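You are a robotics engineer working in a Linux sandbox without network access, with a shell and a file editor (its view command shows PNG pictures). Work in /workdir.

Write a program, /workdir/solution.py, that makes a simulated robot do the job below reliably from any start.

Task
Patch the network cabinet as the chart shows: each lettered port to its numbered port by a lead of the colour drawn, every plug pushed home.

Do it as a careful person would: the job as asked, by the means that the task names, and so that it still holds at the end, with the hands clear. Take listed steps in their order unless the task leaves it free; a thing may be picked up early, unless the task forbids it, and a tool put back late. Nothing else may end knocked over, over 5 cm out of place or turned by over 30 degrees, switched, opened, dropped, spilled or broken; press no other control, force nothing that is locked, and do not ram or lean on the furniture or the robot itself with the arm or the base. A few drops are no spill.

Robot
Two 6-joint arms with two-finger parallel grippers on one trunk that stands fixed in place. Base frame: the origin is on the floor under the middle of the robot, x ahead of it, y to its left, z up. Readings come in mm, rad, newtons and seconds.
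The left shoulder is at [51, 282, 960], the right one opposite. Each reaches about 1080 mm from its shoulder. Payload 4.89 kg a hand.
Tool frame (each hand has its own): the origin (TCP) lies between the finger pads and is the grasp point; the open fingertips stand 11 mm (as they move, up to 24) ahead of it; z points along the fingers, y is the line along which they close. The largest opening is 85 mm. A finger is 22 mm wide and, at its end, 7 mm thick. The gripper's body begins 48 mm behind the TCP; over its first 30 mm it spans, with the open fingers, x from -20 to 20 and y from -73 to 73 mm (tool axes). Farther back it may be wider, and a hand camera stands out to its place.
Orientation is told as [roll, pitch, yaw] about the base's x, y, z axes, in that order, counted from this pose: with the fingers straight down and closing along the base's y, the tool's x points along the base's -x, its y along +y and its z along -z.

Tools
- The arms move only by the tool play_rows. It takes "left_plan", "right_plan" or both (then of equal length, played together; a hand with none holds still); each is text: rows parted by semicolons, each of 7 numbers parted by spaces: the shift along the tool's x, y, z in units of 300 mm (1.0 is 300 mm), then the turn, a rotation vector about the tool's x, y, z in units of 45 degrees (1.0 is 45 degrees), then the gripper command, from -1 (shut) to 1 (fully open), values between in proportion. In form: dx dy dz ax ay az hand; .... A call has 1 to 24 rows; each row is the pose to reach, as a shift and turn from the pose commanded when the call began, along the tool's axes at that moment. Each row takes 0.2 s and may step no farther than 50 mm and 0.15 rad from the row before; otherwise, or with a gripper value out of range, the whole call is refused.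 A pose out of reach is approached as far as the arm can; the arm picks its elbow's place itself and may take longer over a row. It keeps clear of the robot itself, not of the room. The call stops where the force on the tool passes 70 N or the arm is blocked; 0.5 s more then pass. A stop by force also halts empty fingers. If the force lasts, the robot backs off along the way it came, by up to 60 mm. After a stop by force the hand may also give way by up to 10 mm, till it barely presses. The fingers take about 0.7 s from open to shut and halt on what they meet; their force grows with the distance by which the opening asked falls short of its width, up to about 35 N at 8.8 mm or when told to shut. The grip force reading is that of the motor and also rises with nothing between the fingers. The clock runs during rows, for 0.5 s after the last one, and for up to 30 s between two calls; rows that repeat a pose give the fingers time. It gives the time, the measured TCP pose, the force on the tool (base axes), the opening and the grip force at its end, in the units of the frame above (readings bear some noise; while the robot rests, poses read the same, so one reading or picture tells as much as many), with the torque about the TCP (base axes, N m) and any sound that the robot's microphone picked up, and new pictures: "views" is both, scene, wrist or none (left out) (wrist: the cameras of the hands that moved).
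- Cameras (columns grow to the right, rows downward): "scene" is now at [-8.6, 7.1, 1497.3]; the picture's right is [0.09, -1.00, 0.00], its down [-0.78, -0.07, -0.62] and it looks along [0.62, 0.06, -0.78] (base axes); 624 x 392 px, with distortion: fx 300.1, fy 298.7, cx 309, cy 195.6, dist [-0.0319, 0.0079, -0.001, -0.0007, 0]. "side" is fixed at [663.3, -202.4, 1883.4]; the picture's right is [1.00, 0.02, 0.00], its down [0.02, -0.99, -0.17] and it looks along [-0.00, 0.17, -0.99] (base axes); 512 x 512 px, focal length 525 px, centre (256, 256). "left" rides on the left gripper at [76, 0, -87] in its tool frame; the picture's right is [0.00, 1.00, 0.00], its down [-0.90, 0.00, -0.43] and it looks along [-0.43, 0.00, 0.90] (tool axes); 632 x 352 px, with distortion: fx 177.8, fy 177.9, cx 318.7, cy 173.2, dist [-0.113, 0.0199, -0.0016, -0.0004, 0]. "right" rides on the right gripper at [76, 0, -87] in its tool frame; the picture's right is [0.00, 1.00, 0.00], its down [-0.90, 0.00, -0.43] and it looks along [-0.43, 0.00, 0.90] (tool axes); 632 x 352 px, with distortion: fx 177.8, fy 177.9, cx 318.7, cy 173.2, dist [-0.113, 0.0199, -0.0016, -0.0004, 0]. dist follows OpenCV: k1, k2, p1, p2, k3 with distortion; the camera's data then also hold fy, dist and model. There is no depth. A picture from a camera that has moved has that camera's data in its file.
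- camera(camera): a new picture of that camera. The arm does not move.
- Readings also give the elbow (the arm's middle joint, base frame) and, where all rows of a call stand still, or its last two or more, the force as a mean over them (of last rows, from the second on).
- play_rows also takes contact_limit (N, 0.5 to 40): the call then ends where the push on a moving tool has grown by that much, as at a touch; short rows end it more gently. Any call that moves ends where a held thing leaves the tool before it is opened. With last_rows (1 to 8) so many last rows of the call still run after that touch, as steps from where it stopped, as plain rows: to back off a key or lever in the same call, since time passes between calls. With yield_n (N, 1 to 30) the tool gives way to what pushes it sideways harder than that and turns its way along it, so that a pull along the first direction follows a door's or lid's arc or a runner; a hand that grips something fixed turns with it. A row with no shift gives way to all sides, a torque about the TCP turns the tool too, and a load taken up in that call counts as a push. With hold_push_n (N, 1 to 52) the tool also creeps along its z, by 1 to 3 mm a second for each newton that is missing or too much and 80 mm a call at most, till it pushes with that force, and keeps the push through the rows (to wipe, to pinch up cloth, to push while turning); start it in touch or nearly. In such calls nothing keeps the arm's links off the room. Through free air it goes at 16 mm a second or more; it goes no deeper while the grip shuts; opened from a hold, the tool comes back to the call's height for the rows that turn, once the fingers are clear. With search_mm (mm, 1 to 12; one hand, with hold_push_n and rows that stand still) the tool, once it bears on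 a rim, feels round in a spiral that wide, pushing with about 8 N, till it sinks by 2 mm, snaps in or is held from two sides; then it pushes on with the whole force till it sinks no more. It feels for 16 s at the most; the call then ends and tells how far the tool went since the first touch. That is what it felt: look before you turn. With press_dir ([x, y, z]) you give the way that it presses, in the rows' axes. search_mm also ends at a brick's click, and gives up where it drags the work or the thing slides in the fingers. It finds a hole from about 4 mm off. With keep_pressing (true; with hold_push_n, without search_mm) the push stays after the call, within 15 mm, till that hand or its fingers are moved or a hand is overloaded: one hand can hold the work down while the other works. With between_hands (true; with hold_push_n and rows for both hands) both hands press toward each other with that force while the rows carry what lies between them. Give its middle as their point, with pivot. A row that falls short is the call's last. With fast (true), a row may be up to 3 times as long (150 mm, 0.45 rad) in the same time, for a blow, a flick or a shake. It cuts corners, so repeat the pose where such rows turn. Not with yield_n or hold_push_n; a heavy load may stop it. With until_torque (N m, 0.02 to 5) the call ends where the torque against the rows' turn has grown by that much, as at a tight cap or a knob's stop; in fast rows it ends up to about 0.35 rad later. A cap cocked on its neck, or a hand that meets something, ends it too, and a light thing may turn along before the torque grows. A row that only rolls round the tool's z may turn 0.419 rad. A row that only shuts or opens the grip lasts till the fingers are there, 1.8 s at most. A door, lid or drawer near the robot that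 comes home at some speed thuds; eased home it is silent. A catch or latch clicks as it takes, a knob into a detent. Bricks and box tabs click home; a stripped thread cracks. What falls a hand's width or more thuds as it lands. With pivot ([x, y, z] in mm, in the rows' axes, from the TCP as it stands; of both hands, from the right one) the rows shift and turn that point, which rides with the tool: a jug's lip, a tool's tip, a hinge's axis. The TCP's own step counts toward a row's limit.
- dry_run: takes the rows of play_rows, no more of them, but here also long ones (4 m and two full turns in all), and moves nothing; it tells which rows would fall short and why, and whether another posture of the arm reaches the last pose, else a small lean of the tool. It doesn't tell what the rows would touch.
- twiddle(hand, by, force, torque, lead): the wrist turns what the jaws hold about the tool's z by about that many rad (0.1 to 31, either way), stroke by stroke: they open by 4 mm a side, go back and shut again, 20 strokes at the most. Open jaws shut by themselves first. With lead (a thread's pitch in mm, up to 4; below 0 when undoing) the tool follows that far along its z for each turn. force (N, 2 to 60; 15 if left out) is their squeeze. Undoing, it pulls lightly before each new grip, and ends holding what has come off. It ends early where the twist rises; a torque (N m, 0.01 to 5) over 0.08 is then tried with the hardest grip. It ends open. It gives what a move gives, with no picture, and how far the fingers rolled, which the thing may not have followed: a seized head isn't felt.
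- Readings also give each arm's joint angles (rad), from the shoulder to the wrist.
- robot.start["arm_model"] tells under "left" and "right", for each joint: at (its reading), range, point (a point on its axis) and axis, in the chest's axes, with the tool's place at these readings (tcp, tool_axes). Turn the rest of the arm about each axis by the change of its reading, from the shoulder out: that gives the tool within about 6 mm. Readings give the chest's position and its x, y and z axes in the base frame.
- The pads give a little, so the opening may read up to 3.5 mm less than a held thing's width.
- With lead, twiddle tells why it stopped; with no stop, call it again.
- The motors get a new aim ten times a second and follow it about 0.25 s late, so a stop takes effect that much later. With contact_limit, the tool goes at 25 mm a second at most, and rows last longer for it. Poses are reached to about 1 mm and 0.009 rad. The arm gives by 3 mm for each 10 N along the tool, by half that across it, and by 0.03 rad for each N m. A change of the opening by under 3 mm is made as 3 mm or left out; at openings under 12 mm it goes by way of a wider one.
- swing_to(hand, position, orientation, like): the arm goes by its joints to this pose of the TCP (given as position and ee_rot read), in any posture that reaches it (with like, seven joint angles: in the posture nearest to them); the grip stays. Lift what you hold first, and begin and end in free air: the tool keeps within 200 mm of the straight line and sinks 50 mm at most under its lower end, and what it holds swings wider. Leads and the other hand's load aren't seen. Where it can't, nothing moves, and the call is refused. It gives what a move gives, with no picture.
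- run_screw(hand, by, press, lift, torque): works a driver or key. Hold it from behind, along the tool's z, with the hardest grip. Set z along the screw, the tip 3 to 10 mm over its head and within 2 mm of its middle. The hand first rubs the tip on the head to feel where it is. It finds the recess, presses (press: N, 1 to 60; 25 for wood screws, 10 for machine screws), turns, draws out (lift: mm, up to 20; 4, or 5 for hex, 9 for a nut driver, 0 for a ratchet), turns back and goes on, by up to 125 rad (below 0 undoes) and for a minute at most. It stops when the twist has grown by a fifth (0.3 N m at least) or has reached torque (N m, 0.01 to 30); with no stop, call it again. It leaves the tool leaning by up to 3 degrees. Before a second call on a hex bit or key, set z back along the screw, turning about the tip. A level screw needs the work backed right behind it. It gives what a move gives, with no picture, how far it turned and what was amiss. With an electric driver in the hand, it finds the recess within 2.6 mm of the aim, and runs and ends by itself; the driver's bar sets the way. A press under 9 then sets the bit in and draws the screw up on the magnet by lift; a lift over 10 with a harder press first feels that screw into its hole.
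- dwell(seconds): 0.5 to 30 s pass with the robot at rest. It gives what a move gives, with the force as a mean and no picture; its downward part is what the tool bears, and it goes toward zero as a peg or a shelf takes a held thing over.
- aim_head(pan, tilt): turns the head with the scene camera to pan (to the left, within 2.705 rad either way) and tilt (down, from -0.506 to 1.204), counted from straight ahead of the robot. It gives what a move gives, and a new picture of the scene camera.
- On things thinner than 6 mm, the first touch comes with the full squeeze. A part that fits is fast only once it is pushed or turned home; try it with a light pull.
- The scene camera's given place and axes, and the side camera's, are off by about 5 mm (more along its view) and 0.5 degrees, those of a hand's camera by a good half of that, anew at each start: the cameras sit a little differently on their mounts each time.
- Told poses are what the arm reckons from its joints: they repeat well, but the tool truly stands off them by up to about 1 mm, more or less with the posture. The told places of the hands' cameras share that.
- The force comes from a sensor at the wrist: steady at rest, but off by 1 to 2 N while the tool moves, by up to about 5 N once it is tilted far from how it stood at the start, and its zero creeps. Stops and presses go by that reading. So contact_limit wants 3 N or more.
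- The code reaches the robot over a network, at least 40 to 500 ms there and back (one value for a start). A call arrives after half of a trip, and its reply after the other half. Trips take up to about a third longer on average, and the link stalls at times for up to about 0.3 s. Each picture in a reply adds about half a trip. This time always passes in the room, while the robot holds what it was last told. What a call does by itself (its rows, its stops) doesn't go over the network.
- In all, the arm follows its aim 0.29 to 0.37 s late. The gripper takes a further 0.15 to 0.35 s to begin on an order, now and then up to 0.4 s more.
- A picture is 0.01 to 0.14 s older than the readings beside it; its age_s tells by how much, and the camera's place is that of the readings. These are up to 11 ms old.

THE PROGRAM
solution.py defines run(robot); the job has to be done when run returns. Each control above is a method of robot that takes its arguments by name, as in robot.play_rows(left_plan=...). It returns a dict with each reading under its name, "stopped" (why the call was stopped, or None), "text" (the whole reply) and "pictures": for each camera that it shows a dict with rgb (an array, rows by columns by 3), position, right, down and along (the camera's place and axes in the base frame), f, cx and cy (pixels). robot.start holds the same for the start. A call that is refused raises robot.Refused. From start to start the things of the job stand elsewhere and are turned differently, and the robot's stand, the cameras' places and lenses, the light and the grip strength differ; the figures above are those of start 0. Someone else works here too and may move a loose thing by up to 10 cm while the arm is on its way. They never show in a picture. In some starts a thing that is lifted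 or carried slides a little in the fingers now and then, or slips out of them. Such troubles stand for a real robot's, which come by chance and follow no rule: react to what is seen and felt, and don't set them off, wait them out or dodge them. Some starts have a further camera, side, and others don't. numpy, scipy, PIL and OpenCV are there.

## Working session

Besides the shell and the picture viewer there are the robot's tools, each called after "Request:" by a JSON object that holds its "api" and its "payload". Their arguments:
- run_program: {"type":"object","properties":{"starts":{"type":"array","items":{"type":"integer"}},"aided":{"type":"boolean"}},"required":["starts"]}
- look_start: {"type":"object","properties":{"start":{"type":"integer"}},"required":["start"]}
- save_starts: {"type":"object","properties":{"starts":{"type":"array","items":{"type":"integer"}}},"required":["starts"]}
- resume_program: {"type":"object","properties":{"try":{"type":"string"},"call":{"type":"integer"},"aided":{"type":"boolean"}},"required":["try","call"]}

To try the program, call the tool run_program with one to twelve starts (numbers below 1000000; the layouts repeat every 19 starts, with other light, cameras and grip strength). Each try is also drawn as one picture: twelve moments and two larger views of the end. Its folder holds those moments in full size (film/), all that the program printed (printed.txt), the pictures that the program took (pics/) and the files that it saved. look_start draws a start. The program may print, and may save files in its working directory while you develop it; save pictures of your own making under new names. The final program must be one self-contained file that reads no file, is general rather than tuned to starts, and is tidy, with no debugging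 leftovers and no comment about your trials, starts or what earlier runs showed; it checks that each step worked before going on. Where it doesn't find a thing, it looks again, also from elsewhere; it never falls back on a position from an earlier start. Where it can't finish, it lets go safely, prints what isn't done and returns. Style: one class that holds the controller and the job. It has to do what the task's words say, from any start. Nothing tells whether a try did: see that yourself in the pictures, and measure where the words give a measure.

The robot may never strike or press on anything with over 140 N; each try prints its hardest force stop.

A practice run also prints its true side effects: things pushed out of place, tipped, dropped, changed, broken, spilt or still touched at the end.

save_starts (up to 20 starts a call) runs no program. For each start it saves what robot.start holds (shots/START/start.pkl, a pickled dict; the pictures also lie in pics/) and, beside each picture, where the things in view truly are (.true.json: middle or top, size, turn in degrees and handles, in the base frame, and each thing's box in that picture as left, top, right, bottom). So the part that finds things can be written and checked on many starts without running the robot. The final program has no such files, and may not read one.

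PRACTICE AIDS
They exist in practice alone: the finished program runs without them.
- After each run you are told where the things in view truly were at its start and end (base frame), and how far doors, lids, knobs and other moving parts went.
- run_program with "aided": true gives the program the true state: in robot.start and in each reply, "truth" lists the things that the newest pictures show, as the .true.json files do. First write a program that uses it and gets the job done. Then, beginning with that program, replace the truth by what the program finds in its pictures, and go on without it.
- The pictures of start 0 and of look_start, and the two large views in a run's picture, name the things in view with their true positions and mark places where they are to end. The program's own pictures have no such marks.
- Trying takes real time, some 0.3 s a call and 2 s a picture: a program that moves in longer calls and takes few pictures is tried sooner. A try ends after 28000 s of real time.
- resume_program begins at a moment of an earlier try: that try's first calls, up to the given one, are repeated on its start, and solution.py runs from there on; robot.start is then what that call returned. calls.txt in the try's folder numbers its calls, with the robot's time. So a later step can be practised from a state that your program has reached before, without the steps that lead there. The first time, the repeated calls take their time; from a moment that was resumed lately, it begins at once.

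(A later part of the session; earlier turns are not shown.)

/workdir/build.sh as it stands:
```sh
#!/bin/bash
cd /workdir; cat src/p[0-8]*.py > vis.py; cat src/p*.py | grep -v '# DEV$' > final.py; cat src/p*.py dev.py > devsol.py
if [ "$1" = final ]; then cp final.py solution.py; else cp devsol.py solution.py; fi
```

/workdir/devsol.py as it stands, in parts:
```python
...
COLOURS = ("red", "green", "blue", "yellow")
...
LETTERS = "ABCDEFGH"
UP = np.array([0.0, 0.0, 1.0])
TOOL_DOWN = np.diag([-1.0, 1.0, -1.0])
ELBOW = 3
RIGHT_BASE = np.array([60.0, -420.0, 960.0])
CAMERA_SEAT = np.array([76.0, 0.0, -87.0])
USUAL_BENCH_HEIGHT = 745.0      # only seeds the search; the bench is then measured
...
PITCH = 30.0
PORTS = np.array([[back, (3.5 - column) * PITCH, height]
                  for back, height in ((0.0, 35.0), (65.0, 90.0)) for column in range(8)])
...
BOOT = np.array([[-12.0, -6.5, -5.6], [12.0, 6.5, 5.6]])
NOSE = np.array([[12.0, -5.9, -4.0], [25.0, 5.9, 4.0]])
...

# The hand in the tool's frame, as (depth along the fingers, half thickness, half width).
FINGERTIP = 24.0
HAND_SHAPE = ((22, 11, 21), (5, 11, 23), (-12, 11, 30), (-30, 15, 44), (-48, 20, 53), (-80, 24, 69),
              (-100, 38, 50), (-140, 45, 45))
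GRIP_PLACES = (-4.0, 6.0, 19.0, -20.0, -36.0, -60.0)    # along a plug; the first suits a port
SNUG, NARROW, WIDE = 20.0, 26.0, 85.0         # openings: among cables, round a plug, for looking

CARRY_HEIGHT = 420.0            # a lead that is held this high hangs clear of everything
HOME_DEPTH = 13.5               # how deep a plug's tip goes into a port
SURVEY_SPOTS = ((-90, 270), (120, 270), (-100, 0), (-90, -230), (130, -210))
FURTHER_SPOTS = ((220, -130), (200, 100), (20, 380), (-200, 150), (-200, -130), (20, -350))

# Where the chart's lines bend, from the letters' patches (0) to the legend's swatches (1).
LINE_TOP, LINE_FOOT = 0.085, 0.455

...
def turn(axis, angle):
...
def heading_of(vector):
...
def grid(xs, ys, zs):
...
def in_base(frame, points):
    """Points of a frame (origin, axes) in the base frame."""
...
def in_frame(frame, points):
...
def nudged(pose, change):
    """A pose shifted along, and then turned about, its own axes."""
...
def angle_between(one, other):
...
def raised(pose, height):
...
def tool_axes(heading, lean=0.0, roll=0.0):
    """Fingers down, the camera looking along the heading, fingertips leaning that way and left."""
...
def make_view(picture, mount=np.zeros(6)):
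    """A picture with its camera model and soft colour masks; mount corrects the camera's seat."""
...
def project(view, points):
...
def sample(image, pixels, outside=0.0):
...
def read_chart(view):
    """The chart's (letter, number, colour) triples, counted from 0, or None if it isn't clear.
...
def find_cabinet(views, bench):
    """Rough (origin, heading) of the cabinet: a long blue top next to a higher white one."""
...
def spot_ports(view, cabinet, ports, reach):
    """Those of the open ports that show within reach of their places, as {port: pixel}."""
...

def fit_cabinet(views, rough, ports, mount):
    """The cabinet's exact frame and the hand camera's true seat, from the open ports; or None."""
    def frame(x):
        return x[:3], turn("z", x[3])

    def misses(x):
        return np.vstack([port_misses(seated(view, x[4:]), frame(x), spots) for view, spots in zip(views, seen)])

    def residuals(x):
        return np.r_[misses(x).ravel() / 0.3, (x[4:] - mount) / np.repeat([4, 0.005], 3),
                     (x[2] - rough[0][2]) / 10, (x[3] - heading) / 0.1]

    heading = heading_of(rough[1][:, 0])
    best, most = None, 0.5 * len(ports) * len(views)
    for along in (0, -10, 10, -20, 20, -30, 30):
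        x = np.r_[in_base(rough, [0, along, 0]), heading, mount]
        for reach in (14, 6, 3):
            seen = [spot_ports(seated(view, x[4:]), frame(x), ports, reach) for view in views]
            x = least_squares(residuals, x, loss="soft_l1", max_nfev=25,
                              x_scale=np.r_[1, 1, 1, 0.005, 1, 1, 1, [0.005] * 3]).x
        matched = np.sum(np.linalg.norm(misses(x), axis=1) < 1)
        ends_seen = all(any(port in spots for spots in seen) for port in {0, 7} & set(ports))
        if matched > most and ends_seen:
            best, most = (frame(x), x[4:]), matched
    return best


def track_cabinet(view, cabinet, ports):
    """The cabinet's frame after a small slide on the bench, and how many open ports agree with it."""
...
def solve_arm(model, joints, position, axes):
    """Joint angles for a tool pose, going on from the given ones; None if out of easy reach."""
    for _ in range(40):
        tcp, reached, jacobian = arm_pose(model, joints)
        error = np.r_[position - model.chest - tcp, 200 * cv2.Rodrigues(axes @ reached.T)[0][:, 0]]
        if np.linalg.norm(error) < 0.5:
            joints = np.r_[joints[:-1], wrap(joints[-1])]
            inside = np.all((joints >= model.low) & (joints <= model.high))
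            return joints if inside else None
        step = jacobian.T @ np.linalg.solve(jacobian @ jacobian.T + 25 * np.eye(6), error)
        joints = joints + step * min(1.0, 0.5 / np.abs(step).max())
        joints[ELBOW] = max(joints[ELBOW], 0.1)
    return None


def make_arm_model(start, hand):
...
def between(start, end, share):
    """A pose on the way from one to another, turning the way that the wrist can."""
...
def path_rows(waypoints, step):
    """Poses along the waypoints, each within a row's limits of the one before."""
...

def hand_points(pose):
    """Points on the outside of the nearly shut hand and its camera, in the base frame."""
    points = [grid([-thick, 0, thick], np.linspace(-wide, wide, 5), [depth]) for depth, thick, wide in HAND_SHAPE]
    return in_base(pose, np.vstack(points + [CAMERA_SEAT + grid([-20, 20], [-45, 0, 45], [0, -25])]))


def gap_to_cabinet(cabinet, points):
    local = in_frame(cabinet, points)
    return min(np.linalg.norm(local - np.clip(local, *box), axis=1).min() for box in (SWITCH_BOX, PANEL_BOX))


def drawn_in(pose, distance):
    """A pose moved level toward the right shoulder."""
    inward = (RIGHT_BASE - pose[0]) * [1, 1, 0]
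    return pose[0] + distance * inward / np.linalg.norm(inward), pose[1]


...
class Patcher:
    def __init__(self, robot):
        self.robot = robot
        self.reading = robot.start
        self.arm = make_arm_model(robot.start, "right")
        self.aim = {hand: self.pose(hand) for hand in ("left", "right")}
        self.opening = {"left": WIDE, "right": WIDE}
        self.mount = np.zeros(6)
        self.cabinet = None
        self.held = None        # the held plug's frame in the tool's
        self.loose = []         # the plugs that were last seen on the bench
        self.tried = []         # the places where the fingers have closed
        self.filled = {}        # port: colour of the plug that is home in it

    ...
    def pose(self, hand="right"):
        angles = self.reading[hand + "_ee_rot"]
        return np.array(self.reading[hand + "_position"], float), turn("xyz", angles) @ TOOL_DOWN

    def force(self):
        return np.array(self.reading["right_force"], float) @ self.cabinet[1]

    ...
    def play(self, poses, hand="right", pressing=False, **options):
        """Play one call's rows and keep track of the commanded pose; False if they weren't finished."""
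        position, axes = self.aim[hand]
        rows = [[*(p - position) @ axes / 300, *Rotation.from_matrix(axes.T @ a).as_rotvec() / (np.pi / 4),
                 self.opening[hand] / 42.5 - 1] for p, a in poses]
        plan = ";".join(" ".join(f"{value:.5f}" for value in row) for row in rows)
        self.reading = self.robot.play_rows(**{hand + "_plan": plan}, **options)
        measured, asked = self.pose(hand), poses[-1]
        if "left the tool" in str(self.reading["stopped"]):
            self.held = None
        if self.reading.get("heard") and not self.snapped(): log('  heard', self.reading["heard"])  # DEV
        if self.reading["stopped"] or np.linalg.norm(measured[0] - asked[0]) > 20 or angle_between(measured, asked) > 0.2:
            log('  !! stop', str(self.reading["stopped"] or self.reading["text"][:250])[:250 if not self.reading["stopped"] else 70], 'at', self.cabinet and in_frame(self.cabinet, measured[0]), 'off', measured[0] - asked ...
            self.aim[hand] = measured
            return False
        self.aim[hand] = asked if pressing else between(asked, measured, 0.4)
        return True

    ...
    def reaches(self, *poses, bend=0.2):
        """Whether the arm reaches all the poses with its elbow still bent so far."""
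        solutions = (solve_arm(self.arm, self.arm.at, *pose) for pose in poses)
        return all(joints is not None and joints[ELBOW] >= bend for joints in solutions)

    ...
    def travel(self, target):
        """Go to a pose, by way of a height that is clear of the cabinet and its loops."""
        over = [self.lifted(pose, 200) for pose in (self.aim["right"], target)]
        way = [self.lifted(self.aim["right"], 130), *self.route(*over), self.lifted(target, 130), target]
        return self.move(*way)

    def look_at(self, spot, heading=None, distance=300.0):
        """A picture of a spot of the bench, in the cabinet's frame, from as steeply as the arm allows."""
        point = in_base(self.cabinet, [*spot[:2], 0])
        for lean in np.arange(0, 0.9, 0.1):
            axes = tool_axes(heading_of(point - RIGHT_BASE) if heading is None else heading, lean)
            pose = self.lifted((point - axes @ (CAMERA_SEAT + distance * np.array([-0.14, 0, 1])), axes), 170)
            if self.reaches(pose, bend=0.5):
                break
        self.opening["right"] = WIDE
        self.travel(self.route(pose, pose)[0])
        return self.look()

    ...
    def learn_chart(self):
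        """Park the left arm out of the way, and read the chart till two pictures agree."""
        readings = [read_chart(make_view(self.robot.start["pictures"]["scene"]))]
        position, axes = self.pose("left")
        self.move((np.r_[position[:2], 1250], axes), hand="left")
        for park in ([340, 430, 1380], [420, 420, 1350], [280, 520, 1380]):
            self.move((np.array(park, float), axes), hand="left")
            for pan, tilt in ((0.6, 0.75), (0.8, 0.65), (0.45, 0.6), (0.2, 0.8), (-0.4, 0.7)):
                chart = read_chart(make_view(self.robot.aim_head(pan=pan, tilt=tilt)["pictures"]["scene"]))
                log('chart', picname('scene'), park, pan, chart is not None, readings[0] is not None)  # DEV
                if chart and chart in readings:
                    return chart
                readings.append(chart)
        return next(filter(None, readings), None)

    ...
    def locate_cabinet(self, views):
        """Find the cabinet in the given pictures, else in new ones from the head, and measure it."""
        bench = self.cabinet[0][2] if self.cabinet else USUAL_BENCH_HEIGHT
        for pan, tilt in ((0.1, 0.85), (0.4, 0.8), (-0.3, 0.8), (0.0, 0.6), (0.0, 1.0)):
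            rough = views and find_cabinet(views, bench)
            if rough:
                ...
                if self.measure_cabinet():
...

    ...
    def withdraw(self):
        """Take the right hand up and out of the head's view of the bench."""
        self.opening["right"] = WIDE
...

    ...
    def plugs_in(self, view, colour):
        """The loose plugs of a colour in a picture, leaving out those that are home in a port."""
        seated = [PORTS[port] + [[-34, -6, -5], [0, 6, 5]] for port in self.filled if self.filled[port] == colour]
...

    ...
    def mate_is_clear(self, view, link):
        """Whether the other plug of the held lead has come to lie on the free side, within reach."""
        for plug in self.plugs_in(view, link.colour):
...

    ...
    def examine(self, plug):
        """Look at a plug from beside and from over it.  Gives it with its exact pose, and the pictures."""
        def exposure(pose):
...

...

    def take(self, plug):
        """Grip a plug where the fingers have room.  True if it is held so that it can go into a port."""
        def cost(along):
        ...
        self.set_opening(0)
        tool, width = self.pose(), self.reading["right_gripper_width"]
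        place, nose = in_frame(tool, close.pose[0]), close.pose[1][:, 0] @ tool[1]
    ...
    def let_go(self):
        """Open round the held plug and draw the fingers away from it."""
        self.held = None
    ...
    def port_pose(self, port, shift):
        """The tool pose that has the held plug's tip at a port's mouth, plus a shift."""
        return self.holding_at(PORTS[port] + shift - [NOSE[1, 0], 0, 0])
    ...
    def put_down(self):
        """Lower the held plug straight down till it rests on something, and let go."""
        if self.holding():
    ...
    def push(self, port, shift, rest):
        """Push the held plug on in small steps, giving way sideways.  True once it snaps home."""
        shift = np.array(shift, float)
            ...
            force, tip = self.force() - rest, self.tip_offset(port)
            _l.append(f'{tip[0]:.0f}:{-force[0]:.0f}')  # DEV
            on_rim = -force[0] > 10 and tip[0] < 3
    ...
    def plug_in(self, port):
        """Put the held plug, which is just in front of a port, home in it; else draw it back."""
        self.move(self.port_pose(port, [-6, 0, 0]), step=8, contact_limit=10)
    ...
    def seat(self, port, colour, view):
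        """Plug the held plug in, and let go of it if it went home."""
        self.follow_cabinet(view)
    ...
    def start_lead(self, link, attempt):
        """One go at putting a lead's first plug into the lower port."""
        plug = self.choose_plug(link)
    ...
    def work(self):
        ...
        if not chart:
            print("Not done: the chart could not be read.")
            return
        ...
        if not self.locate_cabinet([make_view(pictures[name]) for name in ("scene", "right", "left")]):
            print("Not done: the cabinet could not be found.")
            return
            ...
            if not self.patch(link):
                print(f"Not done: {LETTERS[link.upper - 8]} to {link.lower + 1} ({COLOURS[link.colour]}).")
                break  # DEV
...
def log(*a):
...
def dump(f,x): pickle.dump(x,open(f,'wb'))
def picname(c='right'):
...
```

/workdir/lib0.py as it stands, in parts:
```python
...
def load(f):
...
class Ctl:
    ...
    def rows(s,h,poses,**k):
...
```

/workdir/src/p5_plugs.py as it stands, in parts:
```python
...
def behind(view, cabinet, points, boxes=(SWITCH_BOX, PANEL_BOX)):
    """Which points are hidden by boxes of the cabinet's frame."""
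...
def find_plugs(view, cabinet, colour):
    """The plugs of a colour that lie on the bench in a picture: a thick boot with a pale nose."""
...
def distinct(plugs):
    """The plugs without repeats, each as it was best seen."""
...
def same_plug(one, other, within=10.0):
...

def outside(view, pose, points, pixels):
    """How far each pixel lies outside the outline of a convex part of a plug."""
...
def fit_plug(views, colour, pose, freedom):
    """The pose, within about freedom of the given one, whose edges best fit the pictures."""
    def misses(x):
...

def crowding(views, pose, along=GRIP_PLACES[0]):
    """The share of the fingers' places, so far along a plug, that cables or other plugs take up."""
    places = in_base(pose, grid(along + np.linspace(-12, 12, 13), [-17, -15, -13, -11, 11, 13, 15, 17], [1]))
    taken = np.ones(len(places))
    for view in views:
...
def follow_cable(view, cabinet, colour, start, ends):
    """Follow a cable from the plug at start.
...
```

```bash
cd /workdir && cat > t13.py <<'EOF'
import glob,re,numpy as np
def arr(s): return [float(x) for x in s.split()]
for d in sorted(glob.glob('runs/009_start*')):
    L=open(d+'/log.txt').read().split('\n'); rows=[]; fit=''
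    for i,l in enumerate(L):
        if l.startswith(('LOWER','UPPER')): tag=l[0]+l.split()[1]
        if l.startswith('  fit'): fit=arr(re.findall(r'\[(.*?)\]',l)[1]); fz=arr(re.findall(r'\[(.*?)\]',l)[0])[2]
        if l.startswith('  grip'): g=arr(re.findall(r'\[(.*?)\]',l)[0])
        if l.startswith('  inhand'):
            x,y=arr(re.findall(r'\[(.*?)\]',l)[0]); t=float(l.split('tilt')[1].split()[0]); m=float(l.split()[-1])
            p=next((k for k in L[i+1:i+3] if k.startswith('  push')),None)
            if p:
                tip=arr(re.findall(r'\[(.*?)\]',p)[0]); F=max(float(v.split(':')[1]) for v in p.split('[')[0].split()[1:])
                rows.append((tag,x,y,t,m,*tip,F,p.endswith('True'),fit[1],fz,g[2]))
    a=np.array([r[1:] for r in rows],float); ok=a[:,8]>0
    print(d[-2:],'inhand y',np.median(a[:,1]).round(2),'tip y,z L',a[ok&np.array([r[0][0]=='L' for r in rows]),5:7].mean(0).round(2),'U',a[ok&np.array([r[0][0]=='U' for r in rows]),5:7].mean(0).round(2))
    print('   ',' '.join(f"{r[0]}:{r[3]:.2f}/{r[1]:.0f}/p{r[10]:.2f}/{r[7]:.1f}/{r[8]:.0f}{'' if r[9] else 'X'}" for r in rows))
EOF
python3 t13.py
```

```text
20 inhand y 0.11 tip y,z L [0.13 0.11] U [ 0.36 -0.02]
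    L1:-0.02/-1/p0.00/0.2/13 U10:0.09/-1/p-0.00/-0.1/17 L2:-0.02/-0/p-0.02/0.0/10 U8:0.02/-0/p-0.01/0.0/10 L3:-0.00/-0/p-0.00/0.1/12 U12:0.17/-1/p0.08/-0.4/13X
22 inhand y 1.42 tip y,z L [-1.24 -0.39] U [-0.88 -0.21]
    L1:0.03/0/p0.00/-0.5/15 U10:0.00/1/p-0.00/-0.1/17 L0:0.04/0/p-0.01/-0.5/20 U9:0.00/0/p-0.01/-0.2/11 L2:0.01/-0/p-0.01/-0.4/12 U8:-0.01/0/p0.02/-0.3/19 L3:0.10/-0/p-0.01/-0.1/10
24 inhand y -1.05 tip y,z L [0.84 0.07] U [ 0.49 -0.38]
    L1:-0.00/0/p0.12/0.1/10 U10:0.00/-1/p0.02/-0.3/13 L2:-0.01/0/p0.00/0.0/11 U8:-0.01/1/p-0.00/-0.2/10 L3:-0.00/-0/p0.01/-0.1/20 U12:-0.03/0/p0.01/-0.4/21 L4:-0.01/0/p-0.03/0.3/10 U11:-0.01/-0/p-0.01/0.0/15 L5:-0.01/-1/p-0.02/-0.0/9 U14:-0.02/0/p0.01/-0.5/11 L0:-0.00/-0/p-0.00/0.1/14 U9:0.02/-0/p-0.01/-0.8/9
28 inhand y -0.21 tip y,z L [-0.18  0.46] U [-0.88 -0.12]
    L1:0.07/-2/p0.00/0.8/23 U10:-0.01/2/p0.01/-0.2/8 L2:-0.01/1/p0.02/0.1/17 U8:-0.01/2/p0.01/-0.0/13 L3:0.00/2/p0.02/0.2/26X L3:-0.09/2/p0.07/2.4/28X
30 inhand y 0.56 tip y,z L [-0.43 -0.12] U [-0.43 -0.05]
    L1:0.01/-0/p0.01/-0.1/14 U10:-0.01/1/p-0.01/-0.1/19 L2:0.32/-4/p0.00/-0.6/16X L2:-0.00/1/p-0.03/-0.2/13 U8:-0.00/0/p-0.01/-0.1/15 L3:0.00/0/p0.00/0.3/14 U12:-0.03/0/p-0.02/0.0/16 L4:-0.01/0/p0.15/0.4/15 U11:0.02/-0/p-0.00/0.1/15 L0:0.02/0/p-0.02/-0.1/15 U9:0.01/-0/p-0.01/0.0/19 L5:0.07/1/p-0.01/-1.2/21 U14:0.06/-0/p-0.00/-0.3/12 L6:-0.03/1/p0.13/0.3/26 U15:-0.10/0/p-0.10/-0.0/20 L7:0.04/-0/p0.16/-0.3/13 U13:0.03/-0/p-0.00/-0.0/10
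31 inhand y 0.82 tip y,z L [-0.86 -0.03] U [-0.94 -0.18]
    L2:0.01/0/p0.01/-0.1/16 U8:-0.02/0/p-0.01/-0.0/11 L1:0.01/0/p-0.00/-0.1/10 U10:0.00/-1/p-0.05/-0.1/14 L0:0.02/1/p-0.02/0.1/13 U9:-0.05/1/p-0.02/-0.1/8 L3:-0.02/0/p0.11/0.2/16 U12:0.04/0/p-0.01/-0.3/14 L4:0.02/-0/p-0.02/0.1/18 U11:0.04/0/p0.01/-0.3/9 L5:0.01/0/p-0.01/-0.1/11 U14:0.10/-0/p-0.00/-0.2/9 L6:-0.01/-0/p0.01/-0.1/9
33 inhand y 1.4 tip y,z L [-1.35 -0.24] U [-1.25 -0.09]
    L1:0.00/1/p0.01/0.0/16 U10:-0.02/1/p0.01/-0.2/11 L2:-0.00/0/p0.00/-0.4/14X U8:-0.01/-0/p-0.01/-0.1/12X L0:0.15/-1/p-0.02/-0.2/19X U9:-0.01/-1/p-0.00/-0.4/14X L3:0.07/0/p0.00/0.0/14X U12:-0.01/1/p-0.01/-0.1/13 L4:-0.02/1/p-0.01/-0.1/17 U11:0.00/0/p-0.02/0.2/14X L5:0.07/-1/p0.01/-0.8/20 U14:0.11/-1/p0.00/-0.1/14 L6:-0.05/0/p0.11/-0.8/13X U15:0.12/-0/p0.01/-0.1/15 L7:0.04/-0/p0.00/-0.1/16 U13:-0.01/0/p-0.00/0.1/13
34 inhand y 0.71 tip y,z L [-0.68 -0.09] U [-0.26  1.14]
    L2:0.21/-3/p-0.01/-0.6/11X L2:-0.04/-0/p0.03/0.1/13 U8:0.03/-0/p-0.02/-0.1/19 L3:0.02/-1/p0.00/-0.3/13 U12:-0.08/1/p-0.35/2.4/29 L4:-0.05/1/p-0.00/0.1/29X
```

```bash
cd /workdir && grep -B8 -A6 "left the tool" runs/008_start33/log.txt | cut -c1-220; echo; grep -B12 -A3 "left the tool" runs/009_start31/log.txt | cut -c1-200; echo;  grep -B8 -A5 "heard" runs/009_start30/log.txt | cut -c1-200
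```

```text
    push [ 9.81 -0.79 -0.16] tip [ 8.24 -0.85  0.18] F [-5.59 -0.71  0.3 ] 
    push [12.38 -0.89 -0.12] tip [ 9.43 -1.   -0.05] F [-9.2  -0.18  1.1 ] 
    push [14.35 -0.92  0.05] tip [11.12 -0.96  0.25] F [-10.32   0.26   1.4 ] 
    push [16.13 -0.88  0.26] tip [13.64 -1.06 -0.09] F [-7.99 -0.12  1.1 ] snap
LOWER 2 blue 325.9
  cand [-92.04  70.81] 0.63 side -1.0 direct True True crowd 0.18
  fit [-88.48  65.79   3.82] [-0.01  0.05 -1.06] 0.47 crowd 0.2
  grip 12.4 [-3.25  0.11 21.63] [-0.99 -0.    0.15] True [-0.7   0.29  1.  ]
  !! stop stopped in row 1 (right hand): the held thing left the tool; the commanded pose is now the measured one off [  -0.85    0.27 -389.99] [-0.4, 0.0, 0.5]
  !! stop stopped in row 4 (right hand): the force on the tool passed its limit at 85 N (the readings are from after the stop); the commanded pose is now the measured one off [22.17 11.12 37.1 ] [1.6, 4.2, 8.3]
  !! stop stopped in row 8 (right hand): the force on the tool changed by as much as was asked; the commanded pose now lies on the row's line, as far along as the tool got off [  -0.1    -0.9  -243.59] [2.5, 3.2, -2.7]
LOWER 2 blue 353.7
  cand [-140.23   34.3 ] 0.99 side 1.0 direct True True crowd 0.0
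  cand [-80.84  33.62] 0.96 side -1.0 direct True True crowd 0.09
  fit [-79.51  33.86   8.54] [-0.06  0.24 -1.42] 0.41 crowd 0.35
  grip 15.2 [-3.73 -0.27 20.74] [-0.99 -0.    0.16] True [-0.71  0.15  0.9 ]
  !! stop stopped in row 7 (right hand): the force on the tool changed by as much as was asked; the commanded pose now lies on the row's line, as far along as the tool got off [  -0.26    1.05 -251.39] [-1.2, 2.0, -4.5]
  !! stop stopped in row 2 (right hand): the force on the tool changed by as much as was asked; the commanded pose now lies on the row's line, as far along as the tool got off [  -0.27    0.74 -268.49] [0.5, 3.4, -3.7]
  !! stop stopped in row 1 (right hand): the force on the tool changed by as much as was asked; the commanded pose now lies on the row's line, as far along as the tool got off [   1.62    2.25 -301.79] [3.5, 7.9, -4.9]
  !! stop stopped in row 3 (right hand): the force on the tool changed by as much as was asked; the commanded pose now lies on the row's line, as far along as the tool got off [   0.01   -1.73 -290.19] [4.7, 4.0, -4.3]
  !! stop stopped in row 3 (right hand): the held thing left the tool; the commanded pose is now the measured one off [ 2.2   0.01 34.61] [4.3, 3.2, 0.2]
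LOWER 2 blue 396.6
  cand [-59.43  30.  ] 0.53 side 1.0 direct True True crowd 0.4
  not there
LOWER 2 blue 410.9
  cand [-61.34  39.94] 0.43 side 1.0 direct True True crowd 0.3
  fit [-62.75  23.64  17.53] [ 0.52  0.24 -2.5 ] 0.73 crowd 0.78

  landed -49 100 -0.22 1.0 0.0
  track 0 of 4 [0. 0. 0.] 0.0
  inhand [-0.01  0.97] tilt -0.013 0.43
  push -3:0 1:1 3:4 6:4 7:7 10:9 12:9 [11.55 -0.79 -0.12] [-9.2  -0.01  1.3 ] True
UPPER 15 867.0
  pic #65 [ -61. -155.  183.]
  track 2 of 3 [0.03 0.56 0.  ] -0.003
  mates [([-46.0, -177.0], -0.39, 0.97, -4.3, 7)]
  pic #66 [-101. -240.  155.]
  pic #67 [ -60. -171.   86.]
  fit [ -45.8  -176.99    7.15] [ 0.03 -0.02 -0.42] 0.3 crowd [0.   0.01 0.01 0.   0.   0.  ]
  !! stop stopped in row 5 (right hand): the force on the tool changed by as muc at [ -53.12 -173.68   35.69] off [-0.91 -0.41  9.62]
  !! stop stopped in row 1 (right hand): the held thing left the tool; the comma at [ -53.57 -173.27   36.39] off [-0.6 -0.1  0.7]
  grip 0.0 along -4.0 [-3.96 -0.18 31.34] 0.15 True [-0.57 -1.07  1.  ]
UPPER 15 886.2
  pic #68 [ -62. -155.  183.]

  cand [  37.85 -211.68] 0.99 side 1.0 direct True True crowd 0.07
  pic #39 [  -2. -240.  125.]
  pic #40 [  -3. -234.   86.]
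  fit [  -5.64 -217.17    4.77] [-0.06 -0.04  1.67] 0.19 crowd [0. 0. 0. 0. 0. 0.]
  grip 13.9 along -4.0 [-4.04 -0.56 20.99] 0.15 True [0.48 0.18 1.4 ]
  pic #41 [-54. -14.  55.]
  landed -66 4 0.68 0.9 0.32
  landed -33 -1 2.77 0.5 0.1
  heard thud
LOWER 4 green -1 604.3
  pic #42 [-110. -147.  213.]
  cand [-63.98 -43.17] 0.99 side 1.0 direct True True crowd 0.0
  cand [ -55.07 -112.63] 0.99 side -1.0 direct True True crowd 0.0
  pic #43 [ -96. -186.  155.]
```

```bash
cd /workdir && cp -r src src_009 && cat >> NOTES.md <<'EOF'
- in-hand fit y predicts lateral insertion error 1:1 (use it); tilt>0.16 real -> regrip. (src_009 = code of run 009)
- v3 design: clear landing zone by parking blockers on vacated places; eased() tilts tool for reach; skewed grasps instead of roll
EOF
python3 - <<'EOF'
import re
p='/workdir/src/p0_head.py'; s=open(p).read()
a=s.index('# The hand in the tool'); b=s.index("# Where the chart's lines bend")
s=s[:a]+'''# The hand in the tool's frame, as (depth along the fingers, half thickness, half width).
FINGERTIP = 24.0
HAND_SHAPE = np.array([(-140, 45, 45), (-100, 38, 50), (-80, 24, 69), (-48, 20, 55), (-30, 15, 46),
                       (-12, 11, 31), (5, 11, 23), (22, 11, 19)])
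GRIP_PLACES = (-4.0, 6.0, -20.0, 19.0, -36.0, -60.0)    # along a plug; the first suits a port
SNUG, WIDE = 21.0, 85.0         # the fingers' openings round a plug and for looking

CARRY_HEIGHT = 420.0            # a lead that is held this high hangs clear of everything
LAYING_PATH = ((65, 0, CARRY_HEIGHT), (65, 0, 340), (50, 0, 290), (0, 0, 180), (0, 0, 60))
HOME_DEPTH = 13.5               # how deep a plug's tip goes into a port
SURVEY_SPOTS = ((-90, 270), (120, 270), (-100, 0), (-90, -230), (130, -210), (230, -120),
                (200, 100), (20, 380), (-200, 150), (-200, -130), (20, -350))

'''+s[b:]
open(p,'w').write(s)

p='/workdir/src/p6_arm.py'; s=open(p).read()
a=s.index('def hand_points'); b=s.index('def gap_to_cabinet')
s=s[:a]+'''def hand_points(pose):
    """Points on the outside of the nearly shut hand and its camera, in the base frame."""
    depths = np.linspace(HAND_SHAPE[0, 0], HAND_SHAPE[-1, 0], 19)
    sizes = np.array([np.interp(depths, HAND_SHAPE[:, 0], column) for column in HAND_SHAPE.T[[1, 2, 0]]]).T
    hand = (sizes[:, None] * grid([-1, 0, 1], np.linspace(-1, 1, 7), [1])).reshape(-1, 3)
    return in_base(pose, np.vstack([hand, CAMERA_SEAT + grid([-20, 20], [-45, 0, 45], [0, -25])]))


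'''+s[b:]
a=s.index('def drawn_in')
s=s[:a]+'''def eased(pose, amount):
    """A pose that is easier to reach: the wrist leans toward the shoulder, and then draws in."""
    inward = (RIGHT_BASE - pose[0]) * [1, 1, 0]
    inward /= np.linalg.norm(inward)
    lean = min(amount, 0.6)
    return pose[0] + 300 * (amount - lean) * inward, cv2.Rodrigues(lean * np.cross(UP, inward))[0] @ pose[1]
'''
s=s.replace('''    for _ in range(40):
        tcp, reached''','''    stretched = 0
    for _ in range(40):
        tcp, reached''').replace('''        joints[ELBOW] = max(joints[ELBOW], 0.1)
''','''        stretched += joints[ELBOW] < 0.1
        if stretched > 3:
            break
        joints[ELBOW] = max(joints[ELBOW], 0.1)
''')
open(p,'w').write(s)

p='/workdir/src/p5_plugs.py'; s=open(p).read()
a=s.index('def crowding'); b=s.index('    taken = np.ones')
s=s[:a]+'''def crowding(views, pose, grip):
    """The share of the fingers' places beside a plug that cables or other plugs take up."""
    across = grip.opening / 2 + np.arange(0.5, 9, 2)
    fingers = grid(np.linspace(-12, 12, 13), np.r_[-across, across], [1])
    places = in_base(nudged(pose, [grip.along, 0, 0, 0, 0, grip.skew]), fingers)
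'''+s[b:]
open(p,'w').write(s)

p='/workdir/src/p4_ports.py'; s=open(p).read()
s=s.replace('''def fit_cabinet(views, rough, ports, mount):
    """The cabinet's exact frame and the hand camera's true seat, from the open ports; or None."""''','''def fit_cabinet(views, rough, ports, mount, doubt):
    """The cabinet's exact frame and the hand camera's true seat, from the open ports; or None.

    The bench's height and the camera's seat may change by about doubt.
    """''').replace('''(x[4:] - mount) / np.repeat([4, 0.005], 3),
                     (x[2] - rough[0][2]) / 10,''','''(x[4:] - mount) / np.repeat([1, 0.00125], 3) / doubt,
                     (x[2] - rough[0][2]) / (2.5 * doubt),''')
open(p,'w').write(s)
EOF
cat > src/p9_job.py <<'EOF'


# ---------------------------------------------------------------- the controller and the job

class Patcher:
    def __init__(self, robot):
        self.robot = robot
        self.reading = robot.start
        self.arm = make_arm_model(robot.start, "right")
        self.aim = {hand: self.pose(hand) for hand in ("left", "right")}
        self.opening = {"left": WIDE, "right": WIDE}
        self.mount = np.zeros(6)
        self.cabinet = None
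        self.links = []         # what the chart asks for, in the order of work
        self.filled = {}        # port: colour of the plug that is home in it
        self.loose = []         # the plugs that were last seen on the bench
        self.sites = []         # the poses in which plugs lay at first
        self.tried = []         # the places where the fingers have failed
        self.held = None        # the held plug's frame in the tool's
        self.asides = []        # how far off the fingers' middle the camera has seen held plugs

    # ------------------------------------------------------------ moving and sensing

    def pose(self, hand="right"):
        angles = self.reading[hand + "_ee_rot"]
        return np.array(self.reading[hand + "_position"], float), turn("xyz", angles) @ TOOL_DOWN

    def force(self):
        return np.array(self.reading["right_force"], float) @ self.cabinet[1]

    def snapped(self):
        return "snap" in str(self.reading.get("heard"))

    def play(self, poses, hand="right", pressing=False, **options):
        """Play one call's rows and keep track of the commanded pose; False if they weren't finished."""
        position, axes = self.aim[hand]
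        rows = [[*(p - position) @ axes / 300, *Rotation.from_matrix(axes.T @ a).as_rotvec() / (np.pi / 4),
                 self.opening[hand] / 42.5 - 1] for p, a in poses]
        plan = ";".join(" ".join(f"{value:.5f}" for value in row) for row in rows)
        self.reading = self.robot.play_rows(**{hand + "_plan": plan}, **options)
        measured, asked = self.pose(hand), poses[-1]
        if "left the tool" in str(self.reading["stopped"]):
            self.held = None
        if self.reading.get("heard") and not self.snapped(): log('  heard', self.reading["heard"])  # DEV
        if (self.reading["stopped"] or np.linalg.norm(measured[0] - asked[0]) > 20
                or angle_between(measured, asked) > 0.2):
            log('  !! stop', str(self.reading["stopped"]).split('): ')[-1][:48], 'at', self.cabinet and in_frame(self.cabinet, measured[0]).round(), 'off', (measured[0] - asked[0]).round(), self.reading["t"])  # DEV
            self.aim[hand] = measured
            return False
        self.aim[hand] = asked if pressing else between(asked, measured, 0.4)
        return True

    def move(self, *waypoints, step=48.0, hand="right", **options):
        poses = path_rows([self.aim[hand], *waypoints], step)
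        while poses:
            poses = path_rows([self.aim[hand], poses[0]], min(1.5 * step, 48.0)) + poses[1:]
            if not self.play(poses[:24], hand, **options):
                return False
            poses = poses[24:]
        return True

    def set_opening(self, width):
        self.opening["right"] = width
        self.play([self.aim["right"]])

    def look(self):
        _v = self.robot.camera(camera="right"); log('  pic', picname(), in_frame(self.cabinet, self.pose()[0]).round()); return make_view(_v["pictures"]["right"], self.mount)  # DEV
        return make_view(self.robot.camera(camera="right")["pictures"]["right"], self.mount)

    def reaches(self, *poses, bend=0.2):
        """Whether the arm reaches all the poses with its elbow still bent so far."""
        solutions = (solve_arm(self.arm, self.arm.at, *pose) for pose in poses)
        return all(joints is not None and joints[ELBOW] >= bend for joints in solutions)

    def within_reach(self, pose, bend=0.35):
        """The pose, eased as far as reach demands."""
        easier = (eased(pose, amount) for amount in np.arange(0, 1.6, 0.075))
        return next((other for other in easier if self.reaches(other, bend=bend)), pose)

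    def height(self, pose):
        return pose[0][2] - self.cabinet[0][2]

    def lifted(self, pose, height):
        return raised(pose, max(height - self.height(pose), 0))

    def route(self, start, end):
        """Waypoints within reach from one pose to another."""
        count = len(path_rows([start, end], 40)) // 3 + 2
        return [self.within_reach(between(start, end, share)) for share in np.linspace(0, 1, count)]

    def travel(self, target):
        """Go to a pose, by way of a height that is clear of the cabinet and its loops."""
        over = [self.lifted(pose, 200) for pose in (self.aim["right"], target)]
        way = [self.lifted(self.aim["right"], 130), *self.route(*over), self.lifted(target, 130), target]
        return self.move(*way)

    def look_at(self, spot, heading=None, distance=300.0):
        """A picture of a spot of the bench, in the cabinet's frame, from as steeply as the arm allows."""
        point = in_base(self.cabinet, [*spot[:2], 0])
        for lean in np.arange(0, 0.9, 0.1):
            axes = tool_axes(heading_of(point - RIGHT_BASE) if heading is None else heading, lean)
            pose = self.lifted((point - axes @ (CAMERA_SEAT + distance * np.array([-0.14, 0, 1])), axes), 170)
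            if heading is not None or self.reaches(pose, bend=0.5):
                break
        self.opening["right"] = WIDE
        self.travel(self.within_reach(pose))
        return self.look()

    def withdraw(self):
        """Take the right hand up and out of the head's view of the bench."""
        self.opening["right"] = WIDE
        self.travel((np.array([480.0, -380.0, self.cabinet[0][2] + 400]), tool_axes(0.3)))

    # ------------------------------------------------------------ the chart and the cabinet

    def learn_chart(self):
        """Park the left arm out of the way, and read the chart till two pictures agree."""
        readings = [read_chart(make_view(self.robot.start["pictures"]["scene"]))]
        position, axes = self.pose("left")
        self.move((np.r_[position[:2], 1250], axes), hand="left")
        for park in ([340, 430, 1380], [420, 420, 1350], [280, 520, 1380]):
            self.move((np.array(park, float), axes), hand="left")
            for pan, tilt in ((0.6, 0.75), (0.8, 0.65), (0.45, 0.6), (0.2, 0.8), (-0.4, 0.7)):
                chart = read_chart(make_view(self.robot.aim_head(pan=pan, tilt=tilt)["pictures"]["scene"]))
                log('chart', picname('scene'), park, pan, chart is not None, readings[0] is not None)  # DEV
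                if chart and chart in readings:
                    return chart
                readings.append(chart)
        return next(filter(None, readings), None)

    def facing(self):
        return heading_of(self.cabinet[1][:, 0])

    def open_ports(self):
        return [port for port in range(len(PORTS)) if port not in self.filled]

    def face_views(self, rough, ports):
        """Four pictures of some ports, from the front and from both sides."""
        along, height = np.mean(PORTS[ports, 1]), 60 if self.filled else 0
        views = []
        self.opening["right"] = WIDE
        for camera, skew, lean in (([-150, 0, 190], 0, 0.1), ([-170, -70, 135], 0.5, 0.55),
                                   ([-170, 0, 125], 0, 0.6), ([-170, 70, 135], -0.5, 0.55)):
            axes = tool_axes(heading_of(rough[1][:, 0]) + skew, lean)
            pose = in_base(rough, np.add(camera, [0, along, height])) - axes @ CAMERA_SEAT, axes
            self.move(pose) if views else self.travel(pose)
            views.append(self.look())
        return views

    def measure_cabinet(self, rough):
        """Refine a rough frame of the cabinet from its open ports; False if they aren't there."""
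        ports = self.open_ports()
        fit = fit_cabinet(self.face_views(rough, ports), rough, ports, self.mount, 0.2 if self.links else 4.0)
        log('cabinet', fit and (in_frame(self.cabinet, fit[0][0]), round(heading_of(fit[0][1][:, 0]) - self.facing(), 3), fit[1][:3]))  # DEV
        if fit:
            self.cabinet, self.mount = fit
            dump('cab.pkl', fit)  # DEV
        return bool(fit)

    def locate_cabinet(self, views=()):
        """Find the cabinet in the given pictures, else in new ones from the head, and measure it."""
        bench = self.cabinet[0][2] if self.cabinet else USUAL_BENCH_HEIGHT
        for pan, tilt in ((0.1, 0.85), (0.4, 0.8), (-0.3, 0.8), (0.0, 0.6), (0.0, 1.0)):
            found = views and find_cabinet(views, bench)
            if found:
                rough = found[0], turn("z", found[1])
                self.cabinet = self.cabinet or rough
                if self.measure_cabinet(rough):
                    return True
            if self.cabinet:
                self.withdraw()
            views = [make_view(self.robot.aim_head(pan=pan, tilt=tilt)["pictures"]["scene"])]
        return False

    def seated_plug(self, port):
        return in_base(self.cabinet, PORTS[port] + [HOME_DEPTH - NOSE[1, 0], 0, 0]), self.cabinet[1]

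    def shows_plug(self, view, port):
        top = in_base(self.seated_plug(port), grid([-8, -2, 4], [-3, 3], [BOOT[1, 2]]))
        return sample(view.masks[self.filled[port]], project(view, top)).mean() > 0.5

    def check_cabinet(self, view):
        """Measure the cabinet anew if a picture doesn't show it where it was."""
        ports = self.open_ports()
        frame, agreeing = track_cabinet(view, self.cabinet, ports)
        slide = np.abs(in_frame(self.cabinet, in_base(frame, PORTS[ports])) - PORTS[ports]).max(0)
        plugs = sum(self.shows_plug(view, port) for port in self.filled)
        log('  track', agreeing, 'of', len(ports), 'plugs', plugs, slide[:2])  # DEV
        lost = agreeing + plugs < 0.5 * len(PORTS)
        if lost or slide[0] > 3.5 or slide[1] > 2.2:
            if not self.measure_cabinet(self.cabinet) and lost:
                self.locate_cabinet()

    # ------------------------------------------------------------ finding plugs

    def local(self, plug):
        return in_frame(self.cabinet, plug.pose[0])

    def plugs_in(self, view, colour):
        """The loose plugs of a colour in a picture, leaving out those that are home in a port."""
        seated = [PORTS[port] + [[-34, -6, -5], [0, 6, 5]] for port in self.filled if self.filled[port] == colour]
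        return [plug for plug in find_plugs(view, self.cabinet, colour)
                if not behind(view, self.cabinet, plug.pose[0], seated)]

    def all_plugs_in(self, view):
        return [plug for colour in range(len(COLOURS)) for plug in self.plugs_in(view, colour)]

    def survey(self, colours):
        """Look over the bench till it has shown a lead for each of the colours."""
        seen, needed = [], 2 * np.bincount(colours, minlength=len(COLOURS))
        for count, spot in enumerate(SURVEY_SPOTS):
            seen += self.all_plugs_in(self.look_at(spot))
            self.loose = confirmed(seen)
            if count >= 4 and all(sum(plug.colour == colour for plug in self.loose) >= number
                                  for colour, number in enumerate(needed)):
                break
        log('survey', count + 1, np.bincount([p.colour for p in self.loose], minlength=4), sorted((p.colour, *self.local(p)[:2].round().astype(int).tolist()) for p in self.loose))  # DEV

    def look_beside(self, link, back, beside):
        """A picture of the bench in front of the cabinet, on the free side of a link's lower port."""
        return self.look_at((back, PORTS[link.lower, 1] + beside * link.side), self.facing(), 270.0)

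    def inspect(self, link):
        """Bring the cabinet and the plugs round a link's landing zone up to date."""
        views = [self.look_beside(link, -100, beside) for beside in (150, 50)]
        self.check_cabinet(views[1])
        seen = confirmed([plug for view in views for plug in self.all_plugs_in(view)])
        self.loose = distinct([plug for plug in self.loose if not in_zone(self.local(plug), link, 30)
                               and all(np.linalg.norm(plug.pose[0] - new.pose[0]) > 25 for new in seen)] + seen)

    def tries_near(self, point, within):
        return sum(np.linalg.norm(point - place) < within for place in self.tried)

    def waiting(self):
        return [link for link in self.links if link.lower not in self.filled and link.upper not in self.filled]

    def ranked_plugs(self, link):
        """The loose plugs of a link's colour, the best to use for it first."""
        def cost(plug):
            grip = self.grasp(plug)
            return (leeway(self.local(plug), links) + (grip.cost if grip else 3.0)
                    + self.tries_near(plug.pose[0], 25))

        links = [link] + [other for other in self.waiting() if other is not link]
        return sorted((plug for plug in self.loose if plug.colour == link.colour), key=cost)

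    def best_end(self, plug, side):
        """Look at a plug's lead and choose the end to lift it by, with the other end on that side."""
        def cost(end):
            grip = self.grasp(end)
            log('  cand', self.local(end)[:2].round(), round(end.score, 2), 'side', end.side, grip and (grip.direct, round(grip.cost, 2), round(crowding([view], end.pose, grip), 2)), end is nearest or end is nearest.mate)  # DEV
            return ((8 * crowding([view], end.pose, grip) + 2 * grip.cost if grip else 8) + 4 * (1 - end.score)
                    + 3 * (end.side == -side) + 5 * (end is not nearest and end is not nearest.mate)
                    + 1.5 * self.tries_near(end.pose[0], 25))

        place, axes = plug.pose
        view = self.look_at(in_frame(self.cabinet, place - 70 * axes[:, 0]))
        found = [end for end in self.plugs_in(view, plug.colour) if np.linalg.norm(end.pose[0] - place) < 140]
        self.loose = found + [other for other in self.loose
                              if other.colour != plug.colour or np.linalg.norm(other.pose[0] - place) > 135]
        for end in found:
            others = [other for other in found if other is not end]
            arrivals, end.side = follow_cable(view, self.cabinet, end.colour, end.pose, others)
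            end.mate = others[np.argmax(arrivals)] if others else None
        nearest = min(found, key=lambda end: np.linalg.norm(end.pose[0] - place) - 50 * end.score, default=None)
        return min(found, key=cost, default=None)

    def mate_in(self, view, link, port):
        """The plug in a picture at the other end of the lead that runs to a port."""
        plugs = [plug for plug in self.plugs_in(view, link.colour)
                 if np.linalg.norm(self.local(plug) - PORTS[port]) < 380]
        arrivals, _ = follow_cable(view, self.cabinet, link.colour, self.seated_plug(port), plugs)
        costs = [min(-arrival, 30) + np.linalg.norm(plug.pose[0] - link.landed) / 10 + 20 * (1 - plug.score)
                 + 40 * any(same_plug(plug, other) for other in self.loose) for plug, arrival in zip(plugs, arrivals)]
        log('  mates', [(self.local(p)[:2].round().tolist(), round(heading_of(self.cabinet[1].T @ p.pose[1][:, 0]), 2), round(p.score, 2), round(max(a, -99), 1), round(c)) for p, a, c in zip(plugs, arrivals, costs) if c < 70])  # DEV
        return plugs[np.argmin(costs)] if plugs and min(costs) < 48 else None

    def find_mate(self, link, port):
        for count, spot in enumerate(((-100, 70), (-100, 190), (-190, 120), (-60, -30), (0, 180), (-170, -60))):
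            view = self.look_beside(link, *spot)
            if count == 0:
                self.check_cabinet(view)
            mate = self.mate_in(view, link, port)
            if mate:
                return mate
        return None

    def mate_is_clear(self, view, link):
        """Whether the other plug of the held lead has come to lie on the free side, within reach."""
        for plug in self.plugs_in(view, link.colour):
            x, y, _ = self.local(plug)
            grip = x < -15 and 55 < (y - PORTS[link.lower, 1]) * link.side < 240 and self.grasp(plug)
            if plug.score > .6 and abs(y - PORTS[link.lower, 1]) > 12: log('  landed', round(x), round((y - PORTS[link.lower, 1]) * link.side), round(heading_of(self.cabinet[1].T @ plug.pose[1][:, 0]), 2), round(plug.score, 2), grip and round(crowding([view], plug.pose, grip), 2))  # DEV
            if (grip and crowding([view], plug.pose, grip) < 0.1
                    and not any(same_plug(plug, other) for other in self.loose)):
                link.landed = plug.pose[0]
                return True
        return False

    # ------------------------------------------------------------ gripping

    def grasp(self, plug, along=GRIP_PLACES[0]):
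        """The best grip so far along a plug, or None.  In a direct grip, it can go into a port."""
        heading, pitch = heading_of(plug.pose[1][:, 0]), np.arcsin(plug.pose[1][2, 0])
        ways = grid(np.arange(-0.5, 0.6, 0.25), np.arange(-0.75, 0.8, 0.075), np.arange(-0.3, 0.4, 0.1))
        skews, leans, rolls = abs(ways[:, 0]), ways[:, 1] - pitch, abs(ways[:, 2])
        direct = (skews < 0.1) & (rolls < 0.11) & (leans > -0.03) & (leans < 0.4)
        costs = skews + 0.7 * abs(leans - 0.15) + 3 * rolls + 0.6 * ~direct
        middle = in_base(plug.pose, [along, 0, 0])
        middle = middle + UP * max(self.cabinet[0][2] + 6 - middle[2], 0)
        for i in np.argsort(costs):
            skew, lean, roll = ways[i]
            axes = tool_axes(heading + skew, lean, roll)
            sag = 11 * abs(np.sin(lean)) + 14 * abs(np.sin(roll))
            pose = middle - axes[:, 2] * (FINGERTIP + (sag - 5.3) / -axes[2, 2]), axes
            above = nudged(pose, [0, 0, -60])
            if (gap_to_cabinet(self.cabinet, np.vstack([hand_points(pose), hand_points(above)])) > 5
                    and self.reaches(pose, above)):
                return SimpleNamespace(pose=pose, along=along, skew=skew, opening=SNUG + 22 * abs(skew),
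                                       cost=costs[i], direct=direct[i] and along == GRIP_PLACES[0])
        return None

    def grips(self, plug):
        return filter(None, (self.grasp(plug, along) for along in GRIP_PLACES))

    def examine(self, plug):
        """Look at a plug from beside and from over it.  Gives it with its exact pose, and the pictures."""
        def exposure(pose):
            x, y, _ = in_frame(self.cabinet, pose[0])
            return x - 0.5 * abs(y) + 0.1 * self.height(pose)

        grip = next(self.grips(plug), None)
        if not grip:
            return None, []
        above = nudged(grip.pose, [0, 0, -60])
        sides = [nudged(above, [0, side, back]) for side in (-80, 80) for back in (-25, -70)]
        sides = [side for side in sides if gap_to_cabinet(self.cabinet, hand_points(side)) > 15 and self.reaches(side)]
        self.opening["right"] = SNUG + 5
        self.travel(min(sides, key=exposure, default=nudged(above, [0, 0, -40])))
        views = [self.look()]
        self.move(above, contact_limit=10)
        views.append(self.look())
        seen = [other for view in views for other in self.plugs_in(view, plug.colour) if same_plug(plug, other, 22)]
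        if not seen:
            log('  not there')  # DEV
            return None, views
        close = min(seen, key=lambda other: np.linalg.norm(other.pose[0] - plug.pose[0]) - 300 * other.weight)
        close.pose, misfit = fit_plug(views, plug.colour, close.pose, [5, 5, 3, 0.3, 0.2, 0.3])
        log('  fit', self.local(close).round(1), Rotation.from_matrix(self.cabinet[1].T @ close.pose[1]).as_euler('xyz'), round(misfit, 2))  # DEV
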